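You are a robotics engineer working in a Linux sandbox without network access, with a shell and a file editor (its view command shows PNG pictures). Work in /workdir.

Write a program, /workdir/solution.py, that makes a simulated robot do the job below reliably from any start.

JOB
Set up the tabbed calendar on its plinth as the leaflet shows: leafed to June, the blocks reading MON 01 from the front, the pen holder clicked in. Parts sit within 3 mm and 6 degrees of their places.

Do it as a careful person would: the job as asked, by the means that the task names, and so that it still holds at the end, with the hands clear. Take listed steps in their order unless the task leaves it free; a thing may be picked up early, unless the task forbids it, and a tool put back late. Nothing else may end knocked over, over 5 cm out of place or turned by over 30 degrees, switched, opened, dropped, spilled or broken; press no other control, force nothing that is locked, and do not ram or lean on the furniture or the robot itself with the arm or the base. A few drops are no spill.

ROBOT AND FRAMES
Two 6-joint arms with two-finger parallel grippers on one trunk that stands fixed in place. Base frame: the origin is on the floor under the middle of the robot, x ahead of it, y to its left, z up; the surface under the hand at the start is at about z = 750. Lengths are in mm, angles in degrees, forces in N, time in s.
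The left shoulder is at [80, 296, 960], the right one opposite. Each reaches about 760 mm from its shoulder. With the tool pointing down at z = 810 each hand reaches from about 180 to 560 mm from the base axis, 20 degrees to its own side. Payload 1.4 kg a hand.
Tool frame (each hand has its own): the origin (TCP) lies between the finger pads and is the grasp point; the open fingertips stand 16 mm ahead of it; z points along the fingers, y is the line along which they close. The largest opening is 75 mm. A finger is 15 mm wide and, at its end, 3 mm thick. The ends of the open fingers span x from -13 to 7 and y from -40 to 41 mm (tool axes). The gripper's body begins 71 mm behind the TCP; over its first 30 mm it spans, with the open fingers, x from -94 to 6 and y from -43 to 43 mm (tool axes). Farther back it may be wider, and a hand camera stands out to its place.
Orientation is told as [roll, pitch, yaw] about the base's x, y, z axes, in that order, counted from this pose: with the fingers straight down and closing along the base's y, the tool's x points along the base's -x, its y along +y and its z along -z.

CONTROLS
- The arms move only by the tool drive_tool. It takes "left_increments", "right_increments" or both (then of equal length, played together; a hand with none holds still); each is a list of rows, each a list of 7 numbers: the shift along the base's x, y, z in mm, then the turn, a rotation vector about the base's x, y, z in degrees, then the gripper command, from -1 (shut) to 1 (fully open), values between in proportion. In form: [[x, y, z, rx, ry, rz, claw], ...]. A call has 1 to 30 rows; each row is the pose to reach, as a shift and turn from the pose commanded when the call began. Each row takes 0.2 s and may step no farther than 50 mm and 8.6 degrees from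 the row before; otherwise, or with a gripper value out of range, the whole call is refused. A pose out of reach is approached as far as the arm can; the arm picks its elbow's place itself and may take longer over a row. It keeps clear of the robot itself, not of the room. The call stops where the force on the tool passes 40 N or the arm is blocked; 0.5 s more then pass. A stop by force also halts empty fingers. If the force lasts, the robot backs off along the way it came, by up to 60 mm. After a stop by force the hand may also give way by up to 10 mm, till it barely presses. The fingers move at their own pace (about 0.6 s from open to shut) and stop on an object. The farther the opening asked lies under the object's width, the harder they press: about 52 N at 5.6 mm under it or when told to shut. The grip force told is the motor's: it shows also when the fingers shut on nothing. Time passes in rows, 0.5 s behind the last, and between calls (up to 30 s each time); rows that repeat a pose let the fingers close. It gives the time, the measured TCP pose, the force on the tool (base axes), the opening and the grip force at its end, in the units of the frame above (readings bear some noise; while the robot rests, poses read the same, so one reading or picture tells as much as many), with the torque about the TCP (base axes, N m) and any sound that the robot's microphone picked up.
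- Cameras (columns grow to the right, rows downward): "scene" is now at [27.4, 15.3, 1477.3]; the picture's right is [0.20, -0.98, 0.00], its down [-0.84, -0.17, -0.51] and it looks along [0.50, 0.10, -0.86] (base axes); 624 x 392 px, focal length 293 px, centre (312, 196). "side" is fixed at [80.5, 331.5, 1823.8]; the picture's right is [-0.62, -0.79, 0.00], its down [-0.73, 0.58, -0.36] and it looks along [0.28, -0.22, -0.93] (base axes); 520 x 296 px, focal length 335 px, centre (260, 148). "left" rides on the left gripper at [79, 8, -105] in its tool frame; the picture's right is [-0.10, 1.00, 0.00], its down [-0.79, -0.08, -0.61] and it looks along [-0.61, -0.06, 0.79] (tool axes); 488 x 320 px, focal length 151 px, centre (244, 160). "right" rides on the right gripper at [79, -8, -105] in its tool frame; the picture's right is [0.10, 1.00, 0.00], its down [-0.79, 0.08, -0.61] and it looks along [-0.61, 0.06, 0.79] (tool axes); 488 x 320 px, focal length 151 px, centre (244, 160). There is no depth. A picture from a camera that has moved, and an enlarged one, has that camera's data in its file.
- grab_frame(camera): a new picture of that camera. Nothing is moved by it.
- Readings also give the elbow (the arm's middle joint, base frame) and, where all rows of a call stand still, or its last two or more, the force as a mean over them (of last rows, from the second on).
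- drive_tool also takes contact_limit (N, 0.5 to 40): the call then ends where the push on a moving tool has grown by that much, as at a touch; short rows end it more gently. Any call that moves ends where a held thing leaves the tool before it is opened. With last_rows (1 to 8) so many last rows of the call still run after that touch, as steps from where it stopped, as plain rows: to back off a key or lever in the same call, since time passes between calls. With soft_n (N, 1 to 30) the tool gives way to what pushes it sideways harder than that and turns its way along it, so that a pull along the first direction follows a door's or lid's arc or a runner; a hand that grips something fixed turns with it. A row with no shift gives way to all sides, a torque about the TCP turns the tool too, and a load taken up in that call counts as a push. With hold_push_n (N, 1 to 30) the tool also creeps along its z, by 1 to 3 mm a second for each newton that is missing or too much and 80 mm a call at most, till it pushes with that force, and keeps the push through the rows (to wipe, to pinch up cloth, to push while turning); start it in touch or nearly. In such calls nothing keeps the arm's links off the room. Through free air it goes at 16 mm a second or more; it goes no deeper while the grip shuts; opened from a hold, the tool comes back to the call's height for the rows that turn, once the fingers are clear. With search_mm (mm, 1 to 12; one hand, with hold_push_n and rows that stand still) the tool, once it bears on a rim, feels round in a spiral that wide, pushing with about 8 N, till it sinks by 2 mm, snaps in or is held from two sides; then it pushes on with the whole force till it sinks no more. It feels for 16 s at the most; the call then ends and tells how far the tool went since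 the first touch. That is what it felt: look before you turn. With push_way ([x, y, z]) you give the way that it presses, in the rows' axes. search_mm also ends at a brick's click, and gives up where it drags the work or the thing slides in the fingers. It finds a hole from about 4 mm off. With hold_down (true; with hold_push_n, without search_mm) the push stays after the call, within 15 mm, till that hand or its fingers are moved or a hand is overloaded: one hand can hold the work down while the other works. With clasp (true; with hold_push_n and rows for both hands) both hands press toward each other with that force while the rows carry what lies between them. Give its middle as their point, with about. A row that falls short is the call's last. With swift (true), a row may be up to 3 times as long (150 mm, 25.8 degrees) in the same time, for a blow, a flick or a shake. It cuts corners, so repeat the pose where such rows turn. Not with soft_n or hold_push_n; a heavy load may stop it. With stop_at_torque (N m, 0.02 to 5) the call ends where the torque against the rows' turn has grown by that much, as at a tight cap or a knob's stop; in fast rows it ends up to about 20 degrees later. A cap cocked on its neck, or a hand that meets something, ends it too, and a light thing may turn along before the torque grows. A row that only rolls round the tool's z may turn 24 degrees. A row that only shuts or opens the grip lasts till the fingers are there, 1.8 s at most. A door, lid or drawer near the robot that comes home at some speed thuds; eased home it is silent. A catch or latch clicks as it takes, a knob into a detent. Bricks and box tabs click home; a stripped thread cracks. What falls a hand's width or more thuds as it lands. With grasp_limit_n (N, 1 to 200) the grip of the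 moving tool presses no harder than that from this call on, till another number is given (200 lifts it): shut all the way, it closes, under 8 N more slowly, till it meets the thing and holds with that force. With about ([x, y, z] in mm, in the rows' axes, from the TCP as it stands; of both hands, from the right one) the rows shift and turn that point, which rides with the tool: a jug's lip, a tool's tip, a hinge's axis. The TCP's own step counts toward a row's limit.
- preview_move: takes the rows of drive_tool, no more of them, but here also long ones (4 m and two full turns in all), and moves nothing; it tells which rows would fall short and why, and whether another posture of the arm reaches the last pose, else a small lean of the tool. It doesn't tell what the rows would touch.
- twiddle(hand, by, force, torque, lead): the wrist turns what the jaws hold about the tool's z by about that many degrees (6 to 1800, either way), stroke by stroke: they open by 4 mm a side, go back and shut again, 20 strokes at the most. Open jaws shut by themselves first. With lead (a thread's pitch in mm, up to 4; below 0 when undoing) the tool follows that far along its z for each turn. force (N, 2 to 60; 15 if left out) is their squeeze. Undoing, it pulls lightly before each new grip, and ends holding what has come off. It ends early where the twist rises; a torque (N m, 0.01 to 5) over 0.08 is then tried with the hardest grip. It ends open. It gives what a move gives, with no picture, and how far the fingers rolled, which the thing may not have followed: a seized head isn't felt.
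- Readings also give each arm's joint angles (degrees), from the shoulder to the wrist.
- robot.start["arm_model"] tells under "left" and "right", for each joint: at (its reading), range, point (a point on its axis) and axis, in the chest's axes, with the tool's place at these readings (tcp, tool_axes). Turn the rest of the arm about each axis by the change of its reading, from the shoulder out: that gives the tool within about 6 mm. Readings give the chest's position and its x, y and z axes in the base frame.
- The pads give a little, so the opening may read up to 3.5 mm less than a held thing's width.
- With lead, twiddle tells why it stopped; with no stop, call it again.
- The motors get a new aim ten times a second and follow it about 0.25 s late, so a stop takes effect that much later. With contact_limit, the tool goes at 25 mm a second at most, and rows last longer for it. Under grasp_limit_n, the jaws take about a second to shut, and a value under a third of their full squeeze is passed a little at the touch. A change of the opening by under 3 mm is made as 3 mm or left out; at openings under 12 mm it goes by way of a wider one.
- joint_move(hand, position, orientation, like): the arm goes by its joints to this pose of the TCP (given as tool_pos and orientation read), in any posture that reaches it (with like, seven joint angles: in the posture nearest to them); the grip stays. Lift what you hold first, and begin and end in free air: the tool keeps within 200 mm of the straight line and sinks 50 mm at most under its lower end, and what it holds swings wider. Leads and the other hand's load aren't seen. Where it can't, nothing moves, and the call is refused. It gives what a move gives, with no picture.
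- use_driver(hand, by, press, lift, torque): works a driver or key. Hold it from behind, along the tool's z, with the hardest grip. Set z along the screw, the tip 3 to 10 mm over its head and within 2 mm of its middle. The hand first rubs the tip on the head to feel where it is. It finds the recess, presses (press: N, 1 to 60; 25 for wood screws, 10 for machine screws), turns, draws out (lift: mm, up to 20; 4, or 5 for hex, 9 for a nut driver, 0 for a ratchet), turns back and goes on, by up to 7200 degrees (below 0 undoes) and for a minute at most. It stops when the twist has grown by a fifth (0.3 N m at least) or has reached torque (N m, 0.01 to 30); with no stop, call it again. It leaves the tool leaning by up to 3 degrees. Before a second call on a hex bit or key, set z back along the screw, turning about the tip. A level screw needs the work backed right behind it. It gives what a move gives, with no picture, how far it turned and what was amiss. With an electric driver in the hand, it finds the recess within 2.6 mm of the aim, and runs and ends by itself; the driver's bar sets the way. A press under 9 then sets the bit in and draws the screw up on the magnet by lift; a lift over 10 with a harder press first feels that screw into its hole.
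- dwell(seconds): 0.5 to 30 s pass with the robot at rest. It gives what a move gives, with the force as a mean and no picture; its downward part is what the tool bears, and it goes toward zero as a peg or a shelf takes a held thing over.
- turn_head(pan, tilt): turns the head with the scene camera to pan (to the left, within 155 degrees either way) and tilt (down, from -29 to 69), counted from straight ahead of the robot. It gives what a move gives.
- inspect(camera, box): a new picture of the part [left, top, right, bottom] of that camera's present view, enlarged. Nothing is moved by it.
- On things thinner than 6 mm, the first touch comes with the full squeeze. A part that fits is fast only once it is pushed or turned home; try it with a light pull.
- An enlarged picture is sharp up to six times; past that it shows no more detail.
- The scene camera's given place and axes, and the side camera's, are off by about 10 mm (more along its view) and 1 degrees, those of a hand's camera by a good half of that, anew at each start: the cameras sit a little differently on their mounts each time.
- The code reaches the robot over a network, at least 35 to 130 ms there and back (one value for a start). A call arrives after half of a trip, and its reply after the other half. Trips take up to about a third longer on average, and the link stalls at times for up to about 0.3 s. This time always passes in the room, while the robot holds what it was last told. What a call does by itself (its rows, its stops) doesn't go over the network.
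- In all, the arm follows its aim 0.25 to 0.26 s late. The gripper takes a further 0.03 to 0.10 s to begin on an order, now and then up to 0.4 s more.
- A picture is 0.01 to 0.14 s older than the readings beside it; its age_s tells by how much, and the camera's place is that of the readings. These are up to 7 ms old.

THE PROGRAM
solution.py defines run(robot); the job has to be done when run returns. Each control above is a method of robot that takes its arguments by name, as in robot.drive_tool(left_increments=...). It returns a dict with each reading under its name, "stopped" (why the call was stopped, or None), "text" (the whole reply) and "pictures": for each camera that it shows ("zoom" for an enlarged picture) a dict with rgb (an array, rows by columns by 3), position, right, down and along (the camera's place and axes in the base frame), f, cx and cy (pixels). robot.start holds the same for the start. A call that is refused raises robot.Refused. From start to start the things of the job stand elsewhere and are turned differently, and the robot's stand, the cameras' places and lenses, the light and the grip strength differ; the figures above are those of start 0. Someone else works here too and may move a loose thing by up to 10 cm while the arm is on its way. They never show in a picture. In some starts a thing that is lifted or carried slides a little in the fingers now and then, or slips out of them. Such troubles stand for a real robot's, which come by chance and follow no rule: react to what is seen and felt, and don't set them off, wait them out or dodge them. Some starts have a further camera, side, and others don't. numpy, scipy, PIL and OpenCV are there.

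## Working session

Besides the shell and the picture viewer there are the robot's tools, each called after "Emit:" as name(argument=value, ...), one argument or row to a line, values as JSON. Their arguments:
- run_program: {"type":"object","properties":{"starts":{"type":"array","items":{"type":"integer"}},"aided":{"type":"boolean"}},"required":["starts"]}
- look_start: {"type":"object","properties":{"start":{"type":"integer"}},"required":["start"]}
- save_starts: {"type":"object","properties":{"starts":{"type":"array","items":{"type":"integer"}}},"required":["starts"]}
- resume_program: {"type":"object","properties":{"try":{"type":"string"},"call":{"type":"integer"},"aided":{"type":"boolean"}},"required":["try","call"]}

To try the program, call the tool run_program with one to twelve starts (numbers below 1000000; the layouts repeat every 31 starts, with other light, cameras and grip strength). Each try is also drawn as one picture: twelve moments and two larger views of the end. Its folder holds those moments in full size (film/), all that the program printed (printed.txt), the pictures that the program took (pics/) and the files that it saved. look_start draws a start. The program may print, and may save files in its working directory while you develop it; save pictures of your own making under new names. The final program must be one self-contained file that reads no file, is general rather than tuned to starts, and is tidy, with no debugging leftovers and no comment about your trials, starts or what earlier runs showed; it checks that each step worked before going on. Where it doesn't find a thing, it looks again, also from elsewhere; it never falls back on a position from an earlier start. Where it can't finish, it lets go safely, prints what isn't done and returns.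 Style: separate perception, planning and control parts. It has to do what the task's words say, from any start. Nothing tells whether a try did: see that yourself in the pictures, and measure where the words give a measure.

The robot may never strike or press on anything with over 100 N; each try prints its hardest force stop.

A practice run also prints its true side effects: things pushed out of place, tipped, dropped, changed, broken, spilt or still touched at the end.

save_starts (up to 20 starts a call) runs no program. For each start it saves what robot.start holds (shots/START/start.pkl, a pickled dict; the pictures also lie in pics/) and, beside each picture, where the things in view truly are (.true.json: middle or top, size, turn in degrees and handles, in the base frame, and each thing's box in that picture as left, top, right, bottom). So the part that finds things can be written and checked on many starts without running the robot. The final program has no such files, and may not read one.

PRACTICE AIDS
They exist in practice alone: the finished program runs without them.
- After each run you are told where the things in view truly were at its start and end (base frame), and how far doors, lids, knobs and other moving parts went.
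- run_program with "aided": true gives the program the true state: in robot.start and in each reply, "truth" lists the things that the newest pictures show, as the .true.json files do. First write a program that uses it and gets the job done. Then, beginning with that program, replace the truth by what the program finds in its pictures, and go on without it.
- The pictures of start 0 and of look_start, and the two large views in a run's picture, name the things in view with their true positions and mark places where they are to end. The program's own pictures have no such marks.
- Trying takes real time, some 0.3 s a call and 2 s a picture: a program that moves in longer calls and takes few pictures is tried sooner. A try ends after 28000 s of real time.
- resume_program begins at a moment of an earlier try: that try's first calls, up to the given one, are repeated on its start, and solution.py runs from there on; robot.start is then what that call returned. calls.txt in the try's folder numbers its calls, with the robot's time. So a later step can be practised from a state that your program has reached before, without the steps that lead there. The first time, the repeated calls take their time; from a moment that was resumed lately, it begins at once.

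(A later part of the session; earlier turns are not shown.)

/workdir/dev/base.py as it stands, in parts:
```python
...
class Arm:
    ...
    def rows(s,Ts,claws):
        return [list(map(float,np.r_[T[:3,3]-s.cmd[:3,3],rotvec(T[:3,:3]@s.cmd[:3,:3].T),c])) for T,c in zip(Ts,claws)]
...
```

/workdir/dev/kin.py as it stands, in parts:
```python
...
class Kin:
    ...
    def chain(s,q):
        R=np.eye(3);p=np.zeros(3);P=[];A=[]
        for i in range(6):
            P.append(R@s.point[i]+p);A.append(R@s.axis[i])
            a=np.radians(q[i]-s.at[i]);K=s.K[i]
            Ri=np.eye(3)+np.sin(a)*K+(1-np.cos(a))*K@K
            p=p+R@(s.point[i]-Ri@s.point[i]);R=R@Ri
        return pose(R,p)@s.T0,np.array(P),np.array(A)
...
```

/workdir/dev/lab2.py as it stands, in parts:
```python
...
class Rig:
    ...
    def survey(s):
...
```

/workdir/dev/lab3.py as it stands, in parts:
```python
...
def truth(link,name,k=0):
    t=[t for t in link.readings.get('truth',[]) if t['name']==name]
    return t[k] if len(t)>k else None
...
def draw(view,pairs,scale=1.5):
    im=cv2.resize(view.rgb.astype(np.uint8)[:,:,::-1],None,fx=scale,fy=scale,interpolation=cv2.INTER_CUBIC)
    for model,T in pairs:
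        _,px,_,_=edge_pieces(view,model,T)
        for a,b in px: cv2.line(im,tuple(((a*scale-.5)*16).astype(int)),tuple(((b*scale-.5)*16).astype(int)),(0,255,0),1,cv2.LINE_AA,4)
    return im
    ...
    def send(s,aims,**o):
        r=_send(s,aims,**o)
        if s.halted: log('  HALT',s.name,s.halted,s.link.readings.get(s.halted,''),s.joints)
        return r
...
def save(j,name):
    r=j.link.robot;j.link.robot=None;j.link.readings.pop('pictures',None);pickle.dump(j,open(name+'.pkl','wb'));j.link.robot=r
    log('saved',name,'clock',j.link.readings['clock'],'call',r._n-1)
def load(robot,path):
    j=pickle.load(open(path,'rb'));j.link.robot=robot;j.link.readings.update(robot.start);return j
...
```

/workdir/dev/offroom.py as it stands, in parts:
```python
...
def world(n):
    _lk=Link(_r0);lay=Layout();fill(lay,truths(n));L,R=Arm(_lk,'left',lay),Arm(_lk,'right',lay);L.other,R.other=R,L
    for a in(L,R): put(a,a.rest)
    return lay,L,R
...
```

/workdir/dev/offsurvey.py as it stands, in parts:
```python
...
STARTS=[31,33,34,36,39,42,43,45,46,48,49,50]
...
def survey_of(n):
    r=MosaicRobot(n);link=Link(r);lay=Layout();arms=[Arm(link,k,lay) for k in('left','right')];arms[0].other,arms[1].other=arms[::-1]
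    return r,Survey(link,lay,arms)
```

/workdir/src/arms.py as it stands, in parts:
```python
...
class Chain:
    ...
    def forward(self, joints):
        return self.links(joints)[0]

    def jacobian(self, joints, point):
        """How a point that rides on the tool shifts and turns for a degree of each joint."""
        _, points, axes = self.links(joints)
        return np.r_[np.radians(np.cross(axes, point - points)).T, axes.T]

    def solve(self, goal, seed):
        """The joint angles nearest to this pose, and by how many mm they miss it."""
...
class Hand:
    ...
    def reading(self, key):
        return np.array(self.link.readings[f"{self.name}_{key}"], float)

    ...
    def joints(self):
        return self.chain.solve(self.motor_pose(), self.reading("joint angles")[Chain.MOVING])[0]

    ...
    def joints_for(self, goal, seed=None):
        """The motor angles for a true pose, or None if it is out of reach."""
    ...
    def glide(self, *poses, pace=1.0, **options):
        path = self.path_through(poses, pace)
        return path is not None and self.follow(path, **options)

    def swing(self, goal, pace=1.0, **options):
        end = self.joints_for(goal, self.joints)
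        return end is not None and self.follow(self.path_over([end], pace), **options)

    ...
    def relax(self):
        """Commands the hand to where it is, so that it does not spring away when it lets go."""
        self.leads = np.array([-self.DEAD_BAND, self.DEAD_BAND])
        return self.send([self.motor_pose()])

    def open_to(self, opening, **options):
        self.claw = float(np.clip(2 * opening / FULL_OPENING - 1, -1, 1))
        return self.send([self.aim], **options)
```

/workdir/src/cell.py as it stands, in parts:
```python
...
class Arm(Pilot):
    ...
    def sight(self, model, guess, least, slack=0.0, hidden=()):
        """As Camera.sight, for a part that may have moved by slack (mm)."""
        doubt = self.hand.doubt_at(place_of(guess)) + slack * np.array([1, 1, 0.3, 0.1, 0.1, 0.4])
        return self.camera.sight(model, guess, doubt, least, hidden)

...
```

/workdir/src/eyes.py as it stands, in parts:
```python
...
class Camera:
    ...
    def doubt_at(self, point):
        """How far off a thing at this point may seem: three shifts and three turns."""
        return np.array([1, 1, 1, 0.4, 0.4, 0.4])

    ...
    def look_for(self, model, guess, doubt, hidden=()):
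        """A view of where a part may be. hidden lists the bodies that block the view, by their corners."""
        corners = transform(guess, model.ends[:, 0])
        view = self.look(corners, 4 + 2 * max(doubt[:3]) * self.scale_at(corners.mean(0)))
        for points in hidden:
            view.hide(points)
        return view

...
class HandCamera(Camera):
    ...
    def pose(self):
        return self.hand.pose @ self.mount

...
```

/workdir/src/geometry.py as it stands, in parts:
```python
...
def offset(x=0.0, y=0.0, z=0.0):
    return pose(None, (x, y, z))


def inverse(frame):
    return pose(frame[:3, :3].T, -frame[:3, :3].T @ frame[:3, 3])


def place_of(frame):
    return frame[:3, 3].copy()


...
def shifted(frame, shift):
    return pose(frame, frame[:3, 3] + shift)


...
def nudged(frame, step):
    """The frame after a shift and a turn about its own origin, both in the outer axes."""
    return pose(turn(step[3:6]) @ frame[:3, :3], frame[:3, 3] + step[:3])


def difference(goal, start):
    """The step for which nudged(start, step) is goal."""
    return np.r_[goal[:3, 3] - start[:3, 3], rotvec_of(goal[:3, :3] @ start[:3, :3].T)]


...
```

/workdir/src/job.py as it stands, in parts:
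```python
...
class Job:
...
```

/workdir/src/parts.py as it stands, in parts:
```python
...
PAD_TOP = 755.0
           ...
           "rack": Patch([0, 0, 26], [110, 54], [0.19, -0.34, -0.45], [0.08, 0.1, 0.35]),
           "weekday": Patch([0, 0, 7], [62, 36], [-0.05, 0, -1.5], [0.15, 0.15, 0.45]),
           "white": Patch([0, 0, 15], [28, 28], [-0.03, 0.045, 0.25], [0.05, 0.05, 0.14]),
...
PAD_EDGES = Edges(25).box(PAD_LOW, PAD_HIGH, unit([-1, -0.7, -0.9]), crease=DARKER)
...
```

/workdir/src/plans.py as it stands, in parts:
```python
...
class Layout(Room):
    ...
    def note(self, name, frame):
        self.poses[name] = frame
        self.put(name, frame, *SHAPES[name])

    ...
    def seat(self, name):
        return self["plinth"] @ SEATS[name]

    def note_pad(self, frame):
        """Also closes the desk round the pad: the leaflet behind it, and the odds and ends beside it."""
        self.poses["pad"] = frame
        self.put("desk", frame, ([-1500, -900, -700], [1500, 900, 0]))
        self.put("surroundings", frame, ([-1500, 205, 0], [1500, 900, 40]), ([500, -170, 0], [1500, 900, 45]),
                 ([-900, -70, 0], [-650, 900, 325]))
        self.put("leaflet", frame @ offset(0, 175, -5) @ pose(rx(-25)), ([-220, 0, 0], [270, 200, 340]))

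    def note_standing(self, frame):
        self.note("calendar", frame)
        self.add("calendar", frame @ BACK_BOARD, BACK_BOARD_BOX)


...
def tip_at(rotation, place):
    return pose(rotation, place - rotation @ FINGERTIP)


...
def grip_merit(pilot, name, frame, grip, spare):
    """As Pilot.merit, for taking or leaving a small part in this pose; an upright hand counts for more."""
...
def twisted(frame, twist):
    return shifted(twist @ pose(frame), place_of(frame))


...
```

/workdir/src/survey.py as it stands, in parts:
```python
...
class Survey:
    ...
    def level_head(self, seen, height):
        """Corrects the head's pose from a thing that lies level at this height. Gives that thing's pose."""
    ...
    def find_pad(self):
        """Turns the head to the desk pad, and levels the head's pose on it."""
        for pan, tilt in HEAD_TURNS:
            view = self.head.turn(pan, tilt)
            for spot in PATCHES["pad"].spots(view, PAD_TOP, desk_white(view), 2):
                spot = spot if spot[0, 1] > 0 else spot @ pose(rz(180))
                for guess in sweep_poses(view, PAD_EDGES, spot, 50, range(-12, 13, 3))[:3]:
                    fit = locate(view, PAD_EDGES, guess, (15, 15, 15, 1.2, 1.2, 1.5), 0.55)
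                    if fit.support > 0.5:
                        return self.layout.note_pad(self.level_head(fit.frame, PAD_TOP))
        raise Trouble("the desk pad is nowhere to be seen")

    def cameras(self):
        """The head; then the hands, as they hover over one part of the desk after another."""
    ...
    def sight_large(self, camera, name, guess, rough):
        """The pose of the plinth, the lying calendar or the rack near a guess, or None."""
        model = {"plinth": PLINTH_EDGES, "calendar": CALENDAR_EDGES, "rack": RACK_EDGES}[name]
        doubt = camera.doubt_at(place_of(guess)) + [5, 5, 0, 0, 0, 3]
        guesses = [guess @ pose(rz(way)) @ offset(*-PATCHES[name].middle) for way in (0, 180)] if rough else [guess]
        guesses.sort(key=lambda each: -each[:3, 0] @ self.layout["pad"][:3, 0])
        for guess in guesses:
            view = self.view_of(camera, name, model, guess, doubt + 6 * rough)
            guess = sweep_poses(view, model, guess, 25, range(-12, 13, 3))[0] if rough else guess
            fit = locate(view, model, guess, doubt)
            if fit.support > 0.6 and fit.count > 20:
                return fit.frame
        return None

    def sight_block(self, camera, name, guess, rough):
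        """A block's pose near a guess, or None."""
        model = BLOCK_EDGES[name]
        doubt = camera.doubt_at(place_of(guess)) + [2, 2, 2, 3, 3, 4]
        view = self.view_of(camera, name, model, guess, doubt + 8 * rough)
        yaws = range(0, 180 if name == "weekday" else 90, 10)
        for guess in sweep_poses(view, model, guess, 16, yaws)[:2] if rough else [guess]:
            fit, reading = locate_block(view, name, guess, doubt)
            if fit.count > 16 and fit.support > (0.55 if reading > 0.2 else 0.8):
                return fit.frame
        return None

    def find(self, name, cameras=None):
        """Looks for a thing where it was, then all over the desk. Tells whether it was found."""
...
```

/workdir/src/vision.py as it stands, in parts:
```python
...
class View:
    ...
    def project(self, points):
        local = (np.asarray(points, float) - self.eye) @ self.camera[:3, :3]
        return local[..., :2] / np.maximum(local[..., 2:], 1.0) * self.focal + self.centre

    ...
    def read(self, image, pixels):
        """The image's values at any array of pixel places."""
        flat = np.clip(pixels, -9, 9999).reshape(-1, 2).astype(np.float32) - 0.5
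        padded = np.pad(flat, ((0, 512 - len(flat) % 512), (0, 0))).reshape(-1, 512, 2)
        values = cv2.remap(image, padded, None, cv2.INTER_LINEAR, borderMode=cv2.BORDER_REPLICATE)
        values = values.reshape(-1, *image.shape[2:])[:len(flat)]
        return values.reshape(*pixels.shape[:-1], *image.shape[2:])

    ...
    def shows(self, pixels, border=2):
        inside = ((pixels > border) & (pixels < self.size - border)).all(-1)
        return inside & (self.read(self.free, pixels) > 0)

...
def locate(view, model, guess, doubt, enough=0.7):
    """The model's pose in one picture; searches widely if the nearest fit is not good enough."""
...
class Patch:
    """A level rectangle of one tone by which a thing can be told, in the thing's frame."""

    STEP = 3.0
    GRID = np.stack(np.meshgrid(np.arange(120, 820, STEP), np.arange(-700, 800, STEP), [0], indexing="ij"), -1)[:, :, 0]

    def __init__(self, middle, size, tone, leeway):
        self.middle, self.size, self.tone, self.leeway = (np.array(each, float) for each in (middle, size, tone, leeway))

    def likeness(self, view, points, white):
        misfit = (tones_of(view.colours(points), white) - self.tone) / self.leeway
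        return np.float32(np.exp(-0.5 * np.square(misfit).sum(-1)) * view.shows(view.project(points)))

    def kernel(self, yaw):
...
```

View /tmp/a.png

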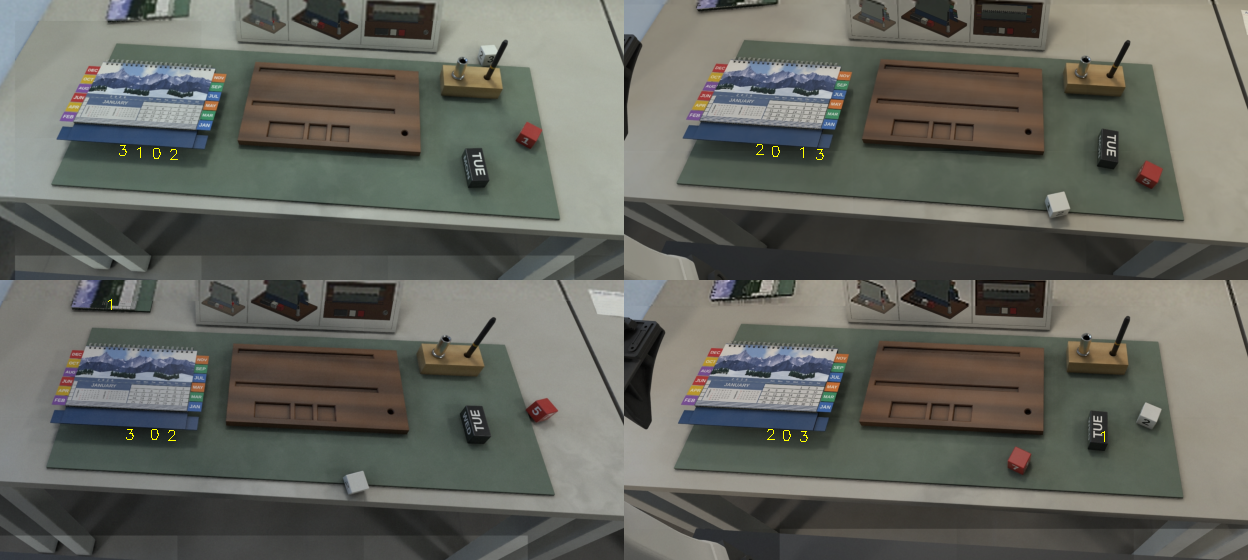

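```bash
cd /workdir && python3 - <<'E'
p='/workdir/src/vision.py';s=open(p).read()
s=s.replace('''        return np.float32(np.exp(-0.5 * np.square(misfit).sum(-1)) * view.shows(view.project(points)))
''','''        likeness = np.float32(np.exp(-0.5 * np.square(misfit).sum(-1)) * view.shows(view.project(points)))
        return cv2.morphologyEx(likeness, cv2.MORPH_CLOSE, np.ones((self.PRINT, self.PRINT)))
''').replace('''    STEP = 3.0
''','''    STEP, PRINT = 3.0, 7
''')
open(p,'w').write(s)
p='/workdir/src/parts.py';s=open(p).read()
s=s.replace('[62, 36], [-0.05, 0, -1.5], [0.15, 0.15, 0.45]','[62, 36], [-0.045, 0.06, -1.35], [0.06, 0.06, 0.35]')
open(p,'w').write(s)
p='/workdir/src/survey.py';s=open(p).read()
s=s.replace('fit.support > 0.6 and fit.count > 20','fit.support > 0.5 and fit.count > 20')
s=s.replace('''                    if fit.support > 0.5:
                        return self.layout.note_pad(self.level_head(fit.frame, PAD_TOP))
''','''                    if fit.support > 0.5:
                        view = self.head.look_for(PAD_EDGES, fit.frame, [2] * 6)
                        fit = locate(view, PAD_EDGES, fit.frame, (5, 5, 5, 1, 1, 1), 0.4)
                        return self.layout.note_pad(self.level_head(fit.frame, PAD_TOP))
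''')
open(p,'w').write(s)
E
./py /tmp/s2.py | cut -c1-250
```

```text
31 pli 0.88/235 [ 0.   0.  -0.2 -0.  -0.3  0. ] | cal 0.65/85 2.1 | rac 0.92/52 1.7 | wee 0.97/70r1.66 0.9 | red 0.86/42r0.43 4.6 | whi 0.87/41r0.38 0.9 4s 14p
33 pli 0.31/83 0.84/226 [ 0.   0.  -1.2 -0.1  0.6  0. ] | cal 0.64/83 2.5 | rac 0.86/49 1.5 | wee 0.94/68r2.36 [ 3.4 -3.1 -4.5 -1.2  0.4  0.4] | red 1.00/27r0.39 2.8 | whi 0.77/36r0.38 1.6 5s 15p
34 pli 0.89/238 [ 0.   0.  -0.8 -0.1  0.4 -0. ] | cal 0.68/89 3.3 | rac 0.87/49 2.6 | wee 0.92/66r2.38 [ 3.7 -1.7 -3.5  0.4  0.6 -0.1] | red 0.97/37r0.37 2.8 | whi 0.93/28r0.35 [-0.1  2.4  0.8 -1.1  9.7 -0.7] 4s 14p
36 pli 0.86/230 [ 0.   0.  -1.1 -0.1  0.5 -0. ] | cal 0.65/84 2.6 | rac 0.84/48 1.9 | wee 0.90/65r2.42 4.4 | red 0.90/44r0.71 4.7 | whi 0.41/13r0.00 0.47/14r0.00 0.27/13r-0.50 0.25/12r-0.43 0.14/3r-0.25 0.45/12r-0.25 0.50/23r-0.25 0.35/9r-0.25 NONE 5
39 pli 0.85/228 [ 0.   0.  -1.3  0.1  0.4  0. ] | cal 0.68/89 1.7 | rac 0.76/43 1.3 | wee 0.94/68r2.36 2.8 | red 0.86/42r0.75 4.4 | whi 0.77/36r0.38 1.0 3s 14p
42 pli 0.89/238 [-0.   0.  -1.  -0.1  0.4 -0. ] | cal 0.65/85 1.2 | rac 0.87/49 1.0 | wee 0.78/56r0.89 1.8 | red 0.98/47r0.47 2.2 | whi 0.94/46r0.57 1.0 3s 14p
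43 pli 0.31/83 0.80/213 [0.  0.  0.5 0.1 0.  0. ] | cal 0.64/83 1.6 | rac 0.91/51 3.8 | wee 0.92/66r2.24 4.5 | red 0.91/43r0.37 3.0 | whi 0.45/10r0.00 0.42/12r0.00 0.05/2r-0.50 0.11/5r-0.50 0.08/3r-0.43 0.11/5r-0.50 0.00/0r-0.50 0.00/0r-0.39 NONE 7s 
45 pli 0.88/236 [ 0.  -0.  -0.8 -0.1  0.4 -0. ] | cal 0.65/85 3.4 | rac 0.93/53 2.7 | wee 0.93/67r2.31 3.6 | red 0.98/48r0.68 4.9 | whi 0.96/45r0.35 1.6 4s 14p
46 pli 0.87/233 [-0.   0.  -0.2 -0.3 -0.1  0. ] | cal 0.65/85 [ 2.6  4.6 -0.7 -0.1  0.3  0. ] | rac 0.91/52 1.5 | wee 0.82/59r2.28 3.8 | red 0.98/48r0.53 1.6 | whi 0.89/43r0.73 3.4 4s 14p
48 pli 0.87/228 [ 0.   0.  -0.   0.  -0.3 -0. ] | cal 0.66/86 1.6 | rac 0.95/53 1.1 | wee 0.94/68r2.34 2.7 | red 0.90/44r0.63 2.4 | whi 0.88/43r0.55 1.7 4s 14p
49 pli 0.89/232 [ 0.   0.  -1.  -0.1  0.4 -0. ] | cal 0.65/85 1.2 | rac 0.86/48 1.0 | wee 0.90/65r2.40 3.5 | red 0.91/43r0.40 3.1 | whi 0.85/39r0.38 0.9 4s 14p
50 pli 0.91/242 [ 0.   0.  -0.9  0.   0.3  0. ] | cal 0.62/81 1.2 | rac 0.86/48 0.9 | wee 0.92/66r2.46 [ 2.  -2.7 -4.3 -0.4  0.2 -0. ] | red 0.77/37r0.55 [-1.   0.8  0.2  9.4  3.5  0.5] | whi 0.81/38r0.17 [ -0.8  -0.2   1.7   0.  -13.6  -0.8] 4s 14p
```

```bash
cd /workdir && python3 - <<'E'
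p='/workdir/src/eyes.py';s=open(p).read()
s=s.replace('[1, 1, 1, 0.4, 0.4, 0.4]','[1, 1, 0.3, 0.1, 0.1, 0.4]')
open(p,'w').write(s)
p='/workdir/src/survey.py';s=open(p).read()
s=s.replace('+ [2, 2, 2, 3, 3, 4]','+ [2, 2, 0.3, 3, 3, 4]')
open(p,'w').write(s)
E
cat > /tmp/s4.py <<'E'
from offsurvey import *
import survey,lab3
ims=[]
for n in STARTS:
    r,S=survey_of(n);S.find_pad();lay=S.layout
    for k in('plinth','rack'): S.find(k)
    out=[];W=r.truth['plinth']@inverse(lay['plinth'])
    for k in RACK_PLACES:
        for tag,g in(('rack',lay['rack']@RACK_PLACES[k]),('seat',lay.seat(k)),('other',lay['rack']@(offset(2,0,24) if k=='holder' else offset(-28,0,5)))):
            d=(1.5,1.5,.5,2,2,.1);v=S.head.look_for(PART_EDGES[k],g,d);f=locate(v,PART_EDGES[k],g,d)
            out.append(f"{k[0]}-{tag} {f.support:.2f}/{f.count}"+(f" {difference(W@f.frame,r.truth[k])[:5]}" if tag=='rack' else ''))
            if tag=='rack' and len(ims)<12: ims.append(lab3.draw(v,[(PART_EDGES[k],f.frame)],1)[:,200:424])
    print(n,' | '.join(out))
cv2.imwrite('/tmp/a.png',np.vstack([np.hstack(ims[k:k+6]) for k in(0,6)]))
E
./py /tmp/s4.py
```

```text
31 h-rack 0.79/38 [ 2.   0.  -0.5  0.2 -1.6] | h-seat 0.01/0 | h-other 0.06/2 | p-rack 0.83/53 [ 3.4  1.5 -0.5  1.5 -1.4] | p-seat 0.01/0 | p-other 0.15/6
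33 h-rack 0.68/32 [ 2.  -0.5  1.1 -1.8 -1.7] | h-seat 0.06/3 | h-other 0.12/7 | p-rack 0.86/53 [ 4.   0.9  1.   0.8 -1.5] | p-seat 0.01/0 | p-other 0.06/2
34 h-rack 0.73/35 [ 3.2 -0.1  0.7 -1.  -1.9] | h-seat 0.00/0 | h-other 0.21/11 | p-rack 0.71/30 [ 4.9  1.4  0.6  1.1 -1.6] | p-seat 0.00/0 | p-other 0.14/5
36 h-rack 0.71/33 [ 1.9  0.3  0.7 -0.1 -1.8] | h-seat 0.00/0 | h-other 0.06/3 | p-rack 0.64/27 [ 3.5  1.7  0.6  1.2 -1.4] | p-seat 0.01/0 | p-other 0.10/4
39 h-rack 0.85/41 [ 1.4  0.   1.3 -1.3 -1.4] | h-seat 0.00/0 | h-other 0.13/7 | p-rack 0.86/44 [ 2.9  1.2  1.3  0.8 -1.4] | p-seat 0.01/0 | p-other 0.13/5
42 h-rack 0.75/39 [ 1.  -1.   0.7 -0.3 -1.6] | h-seat 0.00/0 | h-other 0.16/9 | p-rack 0.71/30 [ 2.4  0.5  0.5  1.2 -1.3] | p-seat 0.00/0 | p-other 0.27/14
43 h-rack 0.69/36 [ 0.9  1.1 -0.1 -0.2  2.2] | h-seat 0.09/4 | h-other 0.15/7 | p-rack 0.79/42 [ 5.1  1.2  0.1  1.1 -1.4] | p-seat 0.06/2 | p-other 0.23/9
45 h-rack 0.77/37 [-0.6  1.6  0.2  1.7  3. ] | h-seat 0.00/0 | h-other 0.05/2 | p-rack 0.81/43 [ 5.   1.6  0.4  1.3 -1.6] | p-seat 0.00/0 | p-other 0.16/6
46 h-rack 0.66/31 [-2.7  0.  -0.6  1.5  2.8] | h-seat 0.00/0 | h-other 0.10/4 | p-rack 0.83/52 [ 1.5 -1.1 -0.4  1.4 -0. ] | p-seat 0.00/0 | p-other 0.09/3
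48 h-rack 0.79/37 [-3.4  1.1 -0.5  1.6  3.9] | h-seat 0.00/0 | h-other 0.16/7 | p-rack 0.87/55 [ 1.   0.6 -0.3  1.2 -1.3] | p-seat 0.05/2 | p-other 0.07/2
49 h-rack 0.79/37 [-2.6  0.5  0.5  0.7  1.8] | h-seat 0.02/0 | h-other 0.13/6 | p-rack 0.83/50 [ 2.2  0.3  0.7  1.  -1.2] | p-seat 0.05/3 | p-other 0.10/3
50 h-rack 0.69/33 [ 1.  -1.1  1.1 -0.9 -2.2] | h-seat 0.04/1 | h-other 0.09/4 | p-rack 0.82/51 [ 2.4  0.   1.   0.8 -1.5] | p-seat 0.01/0 | p-other 0.07/2
```

View /tmp/a.png

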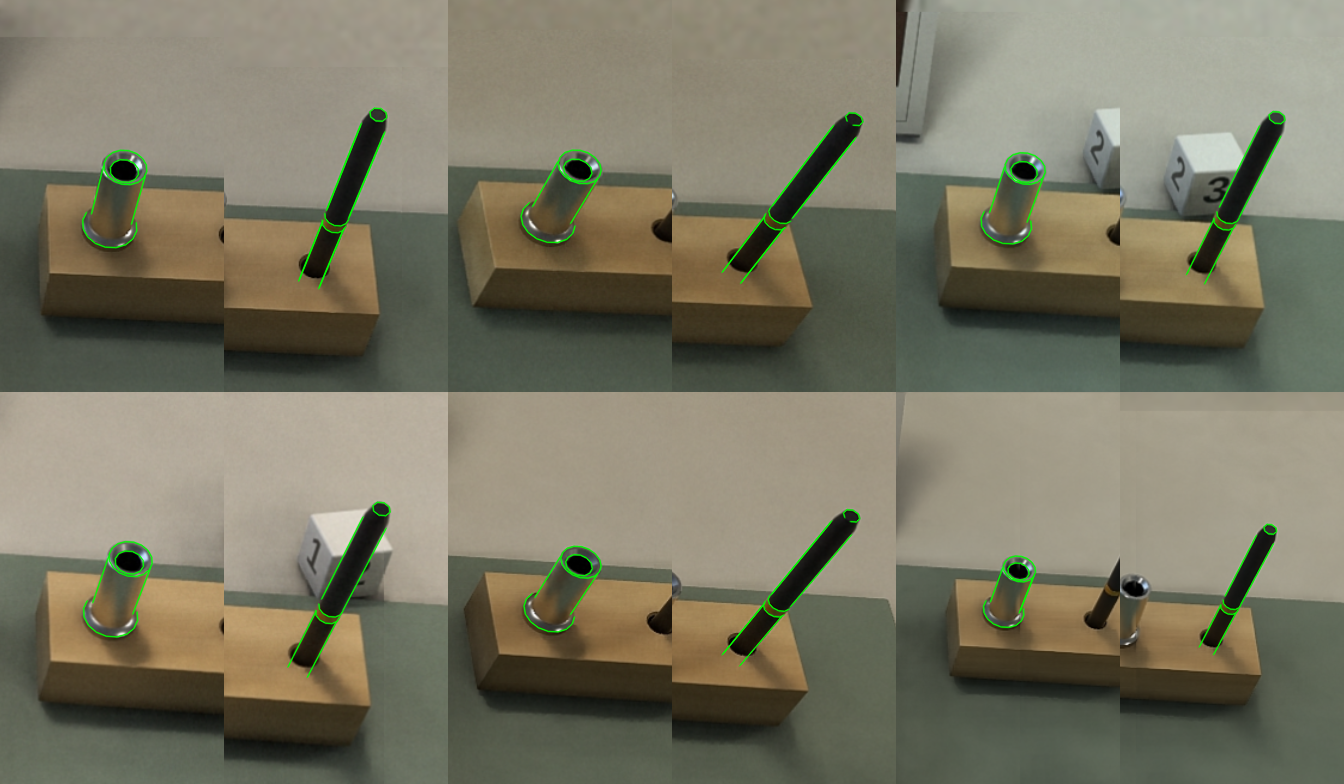

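```bash
cd /workdir && grep -n "move_rod/lean\|move_rod/glide" runs/037_start13/trace.txt | cut -c1-200 | sed 's/mean force.*heard/heard/' | head -14; cat > /tmp/k.py <<'E'
from offroom import *
import re
lay,L,R=world(0);A=[];B=[]
for run in('037_start13','035_start0'):
    F={}
    for l in open(f'/workdir/runs/{run}/trace.txt'):
        m=re.match(r'(\d+) .* F (\[.*?\])',l)
        if m: F[int(m[1])]=eval(m[2])
    A=[];B=[]
    for r in np.loadtxt(f'/workdir/runs/{run}/joints.txt'):
        if not r[3] or int(r[0]) not in F: continue
        h=(L if r[1] else R).hand;q,a=r[11:17],r[17:23];J=h.chain.jacobian(q,place_of(h.chain.forward(q)));J[3:]=np.radians(J[3:])*1000
        if np.linalg.cond(J)>60: continue
        A.append((np.linalg.inv(J.T)*(a-q))[:3]);B.append(F[int(r[0])])
    A=np.concatenate(A);B=np.concatenate(B);k=np.linalg.lstsq(A,B,rcond=None)[0];print(run,len(B),k.round(2).tolist(),'res',(A@k-B).std().round(2),B.std().round(2))
E
./py /tmp/k.py
```

```text
108:108 367.3 r 5 move_rod/glide/send2 [363.5, -218.8, 814.2] [3.3, -0.3, -75.5] w 17.7 52.5 F [0.1, -0.5, 7.5]  right joints allow a turn about the tool's z of:[30.0, -210.0]
109:109 368.1 r 1 move_rod/lean/send2 [363.8, -219.3, 813.4] [3.4, -0.3, -75.6] w 17.7 52.0 F [-0.5, -0.8, 8.4]  right joints allow a turn about the tool's z of:[30.0, -210.0]
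110:110 368.8 r 1 move_rod/lean/send2 [363.7, -219.2, 813.1] [3.4, -0.2, -75.5] w 17.7 52.3 F [-2.3, -2.2, 10.5]  right joints allow a turn about the tool's z of:[30.0, -210.0]
111:111 369.6 r 1 move_rod/lean/send2 [363.1, -219.3, 809.9] [3.5, -0.3, -75.5] w 17.7 52.4 F [-0.7, -0.5, 10.5]  right joints allow a turn about the tool's z of:[30.0, -210.0]
112:112 370.4 r 1 move_rod/lean/send2 [363.4, -219.3, 805.8] [3.3, -0.2, -75.5] w 17.7 51.7 F [0.1, 0.1, 9.7]  right joints allow a turn about the tool's z of:[30.0, -210.0] heard:snap
113:113 371.2 r 1 move_rod/lean/send2 [363.4, -218.6, 805.3] [3.3, -0.2, -75.4] w 17.7 51.5 F [-2.7, -1.3, 13.1]  right joints allow a turn about the tool's z of:[30.0, -210.0]
114:114 371.9 r 1 move_rod/lean/send2 [363.3, -218.5, 805.0] [3.4, -0.1, -75.3] w 17.5 51.8 F [-1.3, -2.1, 16.6]  right joints allow a turn about the tool's z of:[30.0, -210.0]
115:115 372.7 r 1 move_rod/lean/send2 [363.3, -218.8, 804.7] [3.4, 0.1, -75.1] w 17.5 52.2 F [-2.0, -1.2, 17.1]  right joints allow a turn about the tool's z of:[30.0, -210.0]
116:116 373.5 r 1 move_rod/lean/send2 [363.3, -218.7, 804.5] [3.5, 0.3, -75.0] w 17.5 51.6 F [-2.5, -1.5, 19.9]  right joints allow a turn about the tool's z of:[30.0, -210.0]
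142:143 409.2 r 17 move_rod/glide/send2 [362.2, -228.0, 872.9] [-2.8, -18.9, 90.0] w 9.0 51.6 F [2.4, 1.1, 1.8]  right joints allow a turn about the tool's z of:[210.0, -40.0]
143:144 410.0 r 1 move_rod/lean/send2 [362.3, -228.0, 872.4] [-2.8, -18.9, 89.9] w 9.0 52.5 F [1.3, -0.4, 5.2]  right joints allow a turn about the tool's z of:[210.0, -40.0]
144:145 410.7 r 1 move_rod/lean/send2 [362.1, -228.1, 872.5] [-2.8, -18.9, 89.9] w 9.0 52.2 F [1.9, 0.0, 7.8]  right joints allow a turn about the tool's z of:[210.0, -40.0]
037_start13 348 [-6.04, -10.94, -4.73, -9.17, -4.72, 0.34] res 1.54 2.78
035_start0 564 [-8.02, -10.28, -5.39, 1.84, 0.49, -2.06] res 1.91 2.62
```

```bash
cd /workdir && cat > solution.py <<'E'
import sys; sys.path.insert(0,'/workdir/dev')
from lab3 import *
def run(robot):
    j=Job(robot);h=j.right.hand;rows=[]
    h.open_to(0)
    for R in (ry(-35)@TOOL_DOWN,ry(-25)@rz(80)@TOOL_DOWN):
        T=tip_at(R,np.array([340,-330,750.]));h.swing(shifted(T,90*Z));h.glide(shifted(T,25*Z),pace=.4);h.glide(shifted(T,-10*Z),pace=.1,learn=False)
        for s in ([0,0,-8,0,0,0],[0,0,-8,0,0,0],[0,0,-8,0,0,0],[0,8,0,0,0,0],[0,-16,0,0,0,0],[0,8,0,0,0,6],[0,0,0,0,0,-12],[0,0,0,0,6,6],[0,0,0,0,-12,0],[0,0,0,6,6,0],[0,0,0,-12,0,0]):
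            h.send([nudged(h.aim,np.array(s,float))]*3);q=h.joints
            rows.append(np.r_[q,h.chain.solve(h.aim,q)[0],h.reading('force'),h.reading('ft_torque')])
        h.relax();h.glide(shifted(T,90*Z))
    np.save('k.npy',rows)
E
```

```text
(no output)
```

Emit:
run_program(
  starts=[0],
)

```text
start 0: the program ran to its end; ended at 46 s after 33 calls; force stops 5, the hardest at 56 N; side effects: none; picture: runs/039_start0/film.png
truly, at the start (base frame, mm): calendar plinth middle [469.0, 116.0, 764.0], turned -90.0 degrees; date cube middle [420.0, -233.0, 770.0], turned 65.0 degrees; tabbed calendar middle [438.0, 453.0, 794.0], turned -90.0 degrees; weekday block middle [387.0, -141.0, 770.0], turned -3.0 degrees; date cube middle [323.0, -6.0, 770.0], turned -24.0 degrees; desk pen middle [540.0, -177.0, 827.0], turned -90.0 degrees; pen holder middle [541.0, -119.0, 807.0], turned -90.0 degrees; pen middle [440.0, -510.0, 755.0], turned -10.0 degrees; pen middle [400.0, -555.0, 755.0], turned 5.0 degrees; desk pad middle [441.0, 153.0, 752.0], turned -90.0 degrees; back board middle [426.0, 453.0, 792.0], turned to -0.0 degrees (shut 0.0, open 28.0); highlighter middle [420.0, -605.0, 759.0], turned -4.0 degrees; tabbed january leaf middle [447.0, 451.0, 798.0], turned to -0.0 degrees (shut 0.0, open 329.0); tabbed march leaf middle [447.0, 451.0, 798.0], turned to -0.0 degrees (shut 0.0, open 329.0); tabbed may leaf middle [447.0, 451.0, 797.0], turned to -0.0 degrees (shut 0.0, open 329.0); tabbed july leaf middle [448.0, 451.0, 797.0], turned to -0.0 degrees (shut 0.0, open 329.0)
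truly, at the end (base frame, mm): calendar plinth middle [469.0, 116.0, 764.0], turned -90.0 degrees; date cube middle [420.0, -233.0, 770.0], turned 65.0 degrees; tabbed calendar middle [438.0, 453.0, 794.0], turned -90.0 degrees; weekday block middle [387.0, -141.0, 770.0], turned -3.0 degrees; date cube middle [323.0, -6.0, 770.0], turned -24.0 degrees; desk pen middle [540.0, -177.0, 827.0], turned -90.0 degrees; pen holder middle [541.0, -119.0, 807.0], turned -90.0 degrees; pen middle [440.0, -510.0, 755.0], turned -10.0 degrees; pen middle [400.0, -555.0, 755.0], turned 5.0 degrees; drilled block middle [541.0, -147.0, 772.0], turned -90.0 degrees; desk pad middle [441.0, 153.0, 752.0], turned -90.0 degrees; highlighter middle [420.0, -605.0, 759.0], turned -4.0 degrees; back board middle [426.0, 453.0, 792.0], turned to -0.0 degrees (shut 0.0, open 28.0); tabbed january leaf middle [447.0, 451.0, 798.0], turned to -0.0 degrees (shut 0.0, open 329.0); tabbed march leaf middle [447.0, 451.0, 798.0], turned to -0.0 degrees (shut 0.0, open 329.0); tabbed may leaf middle [447.0, 451.0, 797.0], turned to -0.0 degrees (shut 0.0, open 329.0)
truly, parts that move: back board turns from 0 (shut) to 28 (open) degrees: -0 at the start, -0 to -0 on the way, -0 at the end; tabbed january leaf turns from 0 (shut) to 329 (open) degrees: -0 at the start, -0 to -0 on the way, -0 at the end; tabbed march leaf turns from 0 (shut) to 329 (open) degrees: -0 at the start, -0 to -0 on the way, -0 at the end; tabbed may leaf turns from 0 (shut) to 329 (open) degrees: -0 at the start, -0 to -0 on the way, -0 at the end; tabbed july leaf turns from 0 (shut) to 329 (open) degrees: -0 at the start, -0 to -0 on the way, -0 at the end
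```

```bash
cd /workdir && cat > /tmp/k.py <<'E'
from offroom import *
lay,L,R=world(0);h=R.hand;D=np.load('/workdir/runs/039_start0/k.npy');tau=[]
for r in D:
    q=r[:6];J=h.chain.jacobian(q,place_of(h.chain.forward(q)));tau.append(np.degrees(J[:3].T@r[12:15])/1000+J[3:].T@r[15:18])
tau=np.array(tau);dq=np.radians(D[:,6:12]-D[:,:6]);print(D[:,14].round())
for k in range(6):
    p=np.polyfit(dq[:,k],-tau[:,k],1);print(k,'K',p.round(2).tolist(),'range',np.degrees(dq[:,k]).min().round(1),np.degrees(dq[:,k]).max().round(1),'res',(np.polyval(p,dq[:,k])+tau[:,k]).std().round(2))
E
./py /tmp/k.py
```

```text
[31.  6. 30. 33. 25. 28. 32. 24.  6.  4.  9. 18. 33.  7.  4. 15.  8.  5.  3. 12.  7.  6.]
0 K [58.72, -0.25] range -1.1 1.0 res 0.41
1 K [68.09, 0.82] range -0.1 4.2 res 0.65
2 K [47.52, -0.6] range -0.7 1.5 res 0.56
3 K [-3.41, -0.25] range -3.4 0.9 res 0.27
4 K [4.37, -0.06] range -1.7 1.7 res 0.3
5 K [7.98, -0.01] range -1.1 1.1 res 0.07
```

```bash
cd /workdir && cat >> /tmp/k.py <<'E'
np.set_printoptions(precision=1)
for r,a,b in list(zip(D,np.degrees(dq),tau))[:15]: print(a,b,r[12:15])
E
./py /tmp/k.py | tail -15; cut -d' ' -f1,4,6-20 runs/039_start0/trace.txt | sed 's/right joints.*//' | cut -c1-130 | sed -n '3,8p;19,24p'
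```

```text
[ 0.1  2.4 -0.2 -1.8  0.1  0. ] [-0.5 -4.8  0.5  0.1  0.1 -0. ] [-14.5  -0.3  31.4]
[0. 0. 0. 0. 0. 0.] [ 0.1 -0.7  0.7  0.3 -0.  -0. ] [-4.1  0.6  6.2]
[ 0.1  2.7  0.1 -2.6  0.1  0.1] [-0.4 -4.4  0.9  0.1  0.  -0. ] [-15.3  -0.1  30.3]
[ 0.9  2.5  0.1 -2.2 -0.6  1.1] [-0.9 -4.9  0.8 -0.   0.4 -0.2] [-16.3  -1.9  33. ]
[-0.3  2.7 -0.6 -1.4  1.  -1. ] [ 0.3 -3.3  1.6  0.5 -0.5  0.2] [-14.    3.1  25.4]
[-0.1  2.5 -0.7 -0.7 -0.6 -1.1] [-0.3 -3.4  2.6  0.8 -0.2  0.2] [-17.8   1.4  28.1]
[ 0.4  2.5 -0.4 -1.3  0.8  0.7] [ 0.1 -4.4  1.8  0.4 -0.1 -0. ] [-17.6   2.1  32.3]
[ 0.   2.2 -0.1 -1.  -0.5 -0.7] [-0.1 -3.6  0.8  0.7 -0.1  0.1] [-12.3   1.6  24.2]
[0. 0. 0. 0. 0. 0.] [ 0.2 -0.5  1.2  0.3 -0.2  0.1] [-5.2  1.5  6.2]
[-0.2 -0.1  0.5 -0.4 -0.8  0.1] [-0.2 -0.4  0.6  0.3  0.   0. ] [-3.  -0.3  3.9]
[ 0.   0.1  1.5 -2.6  0.7 -0.1] [-0.2 -1.6 -0.3 -0.1  0.1 -0.1] [-3.5 -0.5  9.3]
[-0.1  2.6 -0.1 -2.  -0.2 -0.1] [ 0.6 -2.9  0.   0.   0.4 -0.1] [-7.6  3.1 17.6]
[-1.1  4.2 -0.5 -3.4 -1.7 -0.4] [ 1.6 -5.1  0.5  0.2  0.5  0. ] [-14.7   7.7  33.1]
[0. 0. 0. 0. 0. 0.] [ 0.3 -1.1  0.1  0.1  0.1  0. ] [-3.2  1.7  7.4]
[ 1.   0.  -0.2  0.3  0.   0.8] [-0.9 -0.4  0.3  0.1  0.7 -0.1] [-1.7 -3.4  3.5]
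3 4 [326.4, -330.5, 785.0] [-0.1, -34.4, 0.2] w 0.0 38.2 F [0.6, 0.4, 2.7]  right
4 8 [325.7, -330.1, 766.4] [-0.2, -35.5, 0.2] w 0.0 0.1 F [-2.6, 0.7, 6.1] stopped in
5 3 [325.3, -330.2, 764.9] [-0.2, -35.9, 0.2] w 0.0 0.1 F [-14.5, -0.3, 31.4]  left_mean
6 3 [325.2, -329.7, 766.4] [-0.2, -36.8, 0.2] w 0.0 0.1 F [-4.1, 0.6, 6.2] stopped in
7 3 [325.4, -330.0, 765.4] [-0.2, -37.0, 0.2] w 0.0 0.0 F [-15.3, -0.1, 30.3]  left_mean
8 3 [325.5, -328.6, 765.2] [-1.7, -37.1, 0.7] w 0.0 0.0 F [-16.3, -1.9, 33.0]  left_mean
19 4 [330.1, -332.2, 787.0] [-24.7, -3.7, 80.9] w 0.0 0.1 F [0.5, 0.5, 2.3]  right
20 8 [329.6, -332.3, 767.3] [-25.2, -3.0, 80.7] w 0.0 0.1 F [-1.8, 1.1, 4.9] stopped in
21 3 [329.9, -332.2, 766.9] [-25.7, -3.0, 80.7] w 0.2 0.6 F [-7.6, 3.1, 17.6]  left_mean
22 3 [327.9, -332.2, 763.7] [-25.9, -1.8, 80.7] w 0.2 0.7 F [-14.7, 7.7, 33.1]  left_mean
23 3 [329.3, -331.8, 767.2] [-26.6, -1.3, 80.7] w 0.0 0.1 F [-3.2, 1.7, 7.4] stopped in
24 3 [329.4, -328.7, 767.6] [-26.8, -1.0, 80.4] w 0.0 0.1 F [-1.7, -3.4, 3.5]  left_mean
```

```bash
cd /workdir && cat > /tmp/pr.py <<'E'
from offroom import *
for n in (0,1,3,7,12,14,19):
    lay,L,R=world(n);lay.note('plinth',lay['pad']@offset(37,28,18)) if n in(2,12,15) else None
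    lay.note_standing(lay['plinth']@STANDING)
    for k in BLOCK_SIZES: lay.note(k,lay.seat(k))
    out=[]
    for tilt in(-45,-30,-15,0,15,30,45):
        rot=ry(tilt)@TOOL_DOWN;g=pose(rot,38*Z-rot@[-4,0,4]);m=[]
        for f in(lay['holder'],lay.seat('holder')):
            ms=[grip_merit(R,'holder',twisted(f,pose(rz(a))),g,24) for a in range(0,360,15)];m.append(max(ms))
        T=twisted(f,pose(rz(15*np.argmax(ms))))@g;q=R.hand.joints_for(T)
        out.append(f"{tilt}:{m[0]:.1f}/{m[1]:.1f}"+(f"({np.abs(np.degrees(R.hand.chain.jacobian(q,place_of(T))[2,3:])).max():.0f})" if q is not None else ''))
    print(n,lay['holder'][:2,3],' '.join(out))
E
./py /tmp/pr.py
```

```text
0 [ 541. -119.] -45:0.7/0.8(124) -30:0.4/0.9(62) -15:0.6/0.7(12) 0:0.2/1.0(44) 15:0.3/0.9(85) 30:-0.1/0.9(119) 45:-0.2/0.8(148)
1 [ 527. -186.] -45:0.8/0.8(85) -30:0.5/0.9(59) -15:0.9/0.7(13) 0:0.6/1.0(44) 15:0.8/0.9(79) 30:-0.1/0.9(118) 45:-0.2/0.8(143)
3 [ 580. -193.] -45:0.8/0.8(86) -30:0.4/0.9(71) -15:0.2/0.4(9) 0:-0.1/0.7(44) 15:0.0/0.9(85) 30:-0.1/0.9(121) 45:-0.2/0.8(149)
7 [ 530. -190.] -45:0.8/0.8(86) -30:0.4/0.9(68) -15:0.9/0.5(10) 0:0.6/0.8(44) 15:0.4/0.9(83) 30:-0.1/0.9(121) 45:-0.2/0.8(146)
12 [ 476. -234.] -45:0.8/0.8(86) -30:0.4/0.9(68) -15:0.9/0.5(10) 0:1.0/0.8(44) 15:0.4/0.9(83) 30:-0.1/0.9(121) 45:-0.2/0.8(143)
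14 [ 582. -119.] -45:0.7/0.8(128) -30:0.4/0.9(65) -15:-8.3/0.7(11) 0:-9.0/0.7(44) 15:-0.1/0.8(86) 30:-0.1/0.8(121) 45:-0.2/0.6(146)
19 [ 588. -322.] -45:0.8/0.8(75) -30:0.4/0.9(80) -15:0.3/0.5(11) 0:-0.1/0.9(43) 15:0.3/0.9(85) 30:-0.1/0.9(121) 45:-0.2/0.6(148)
```

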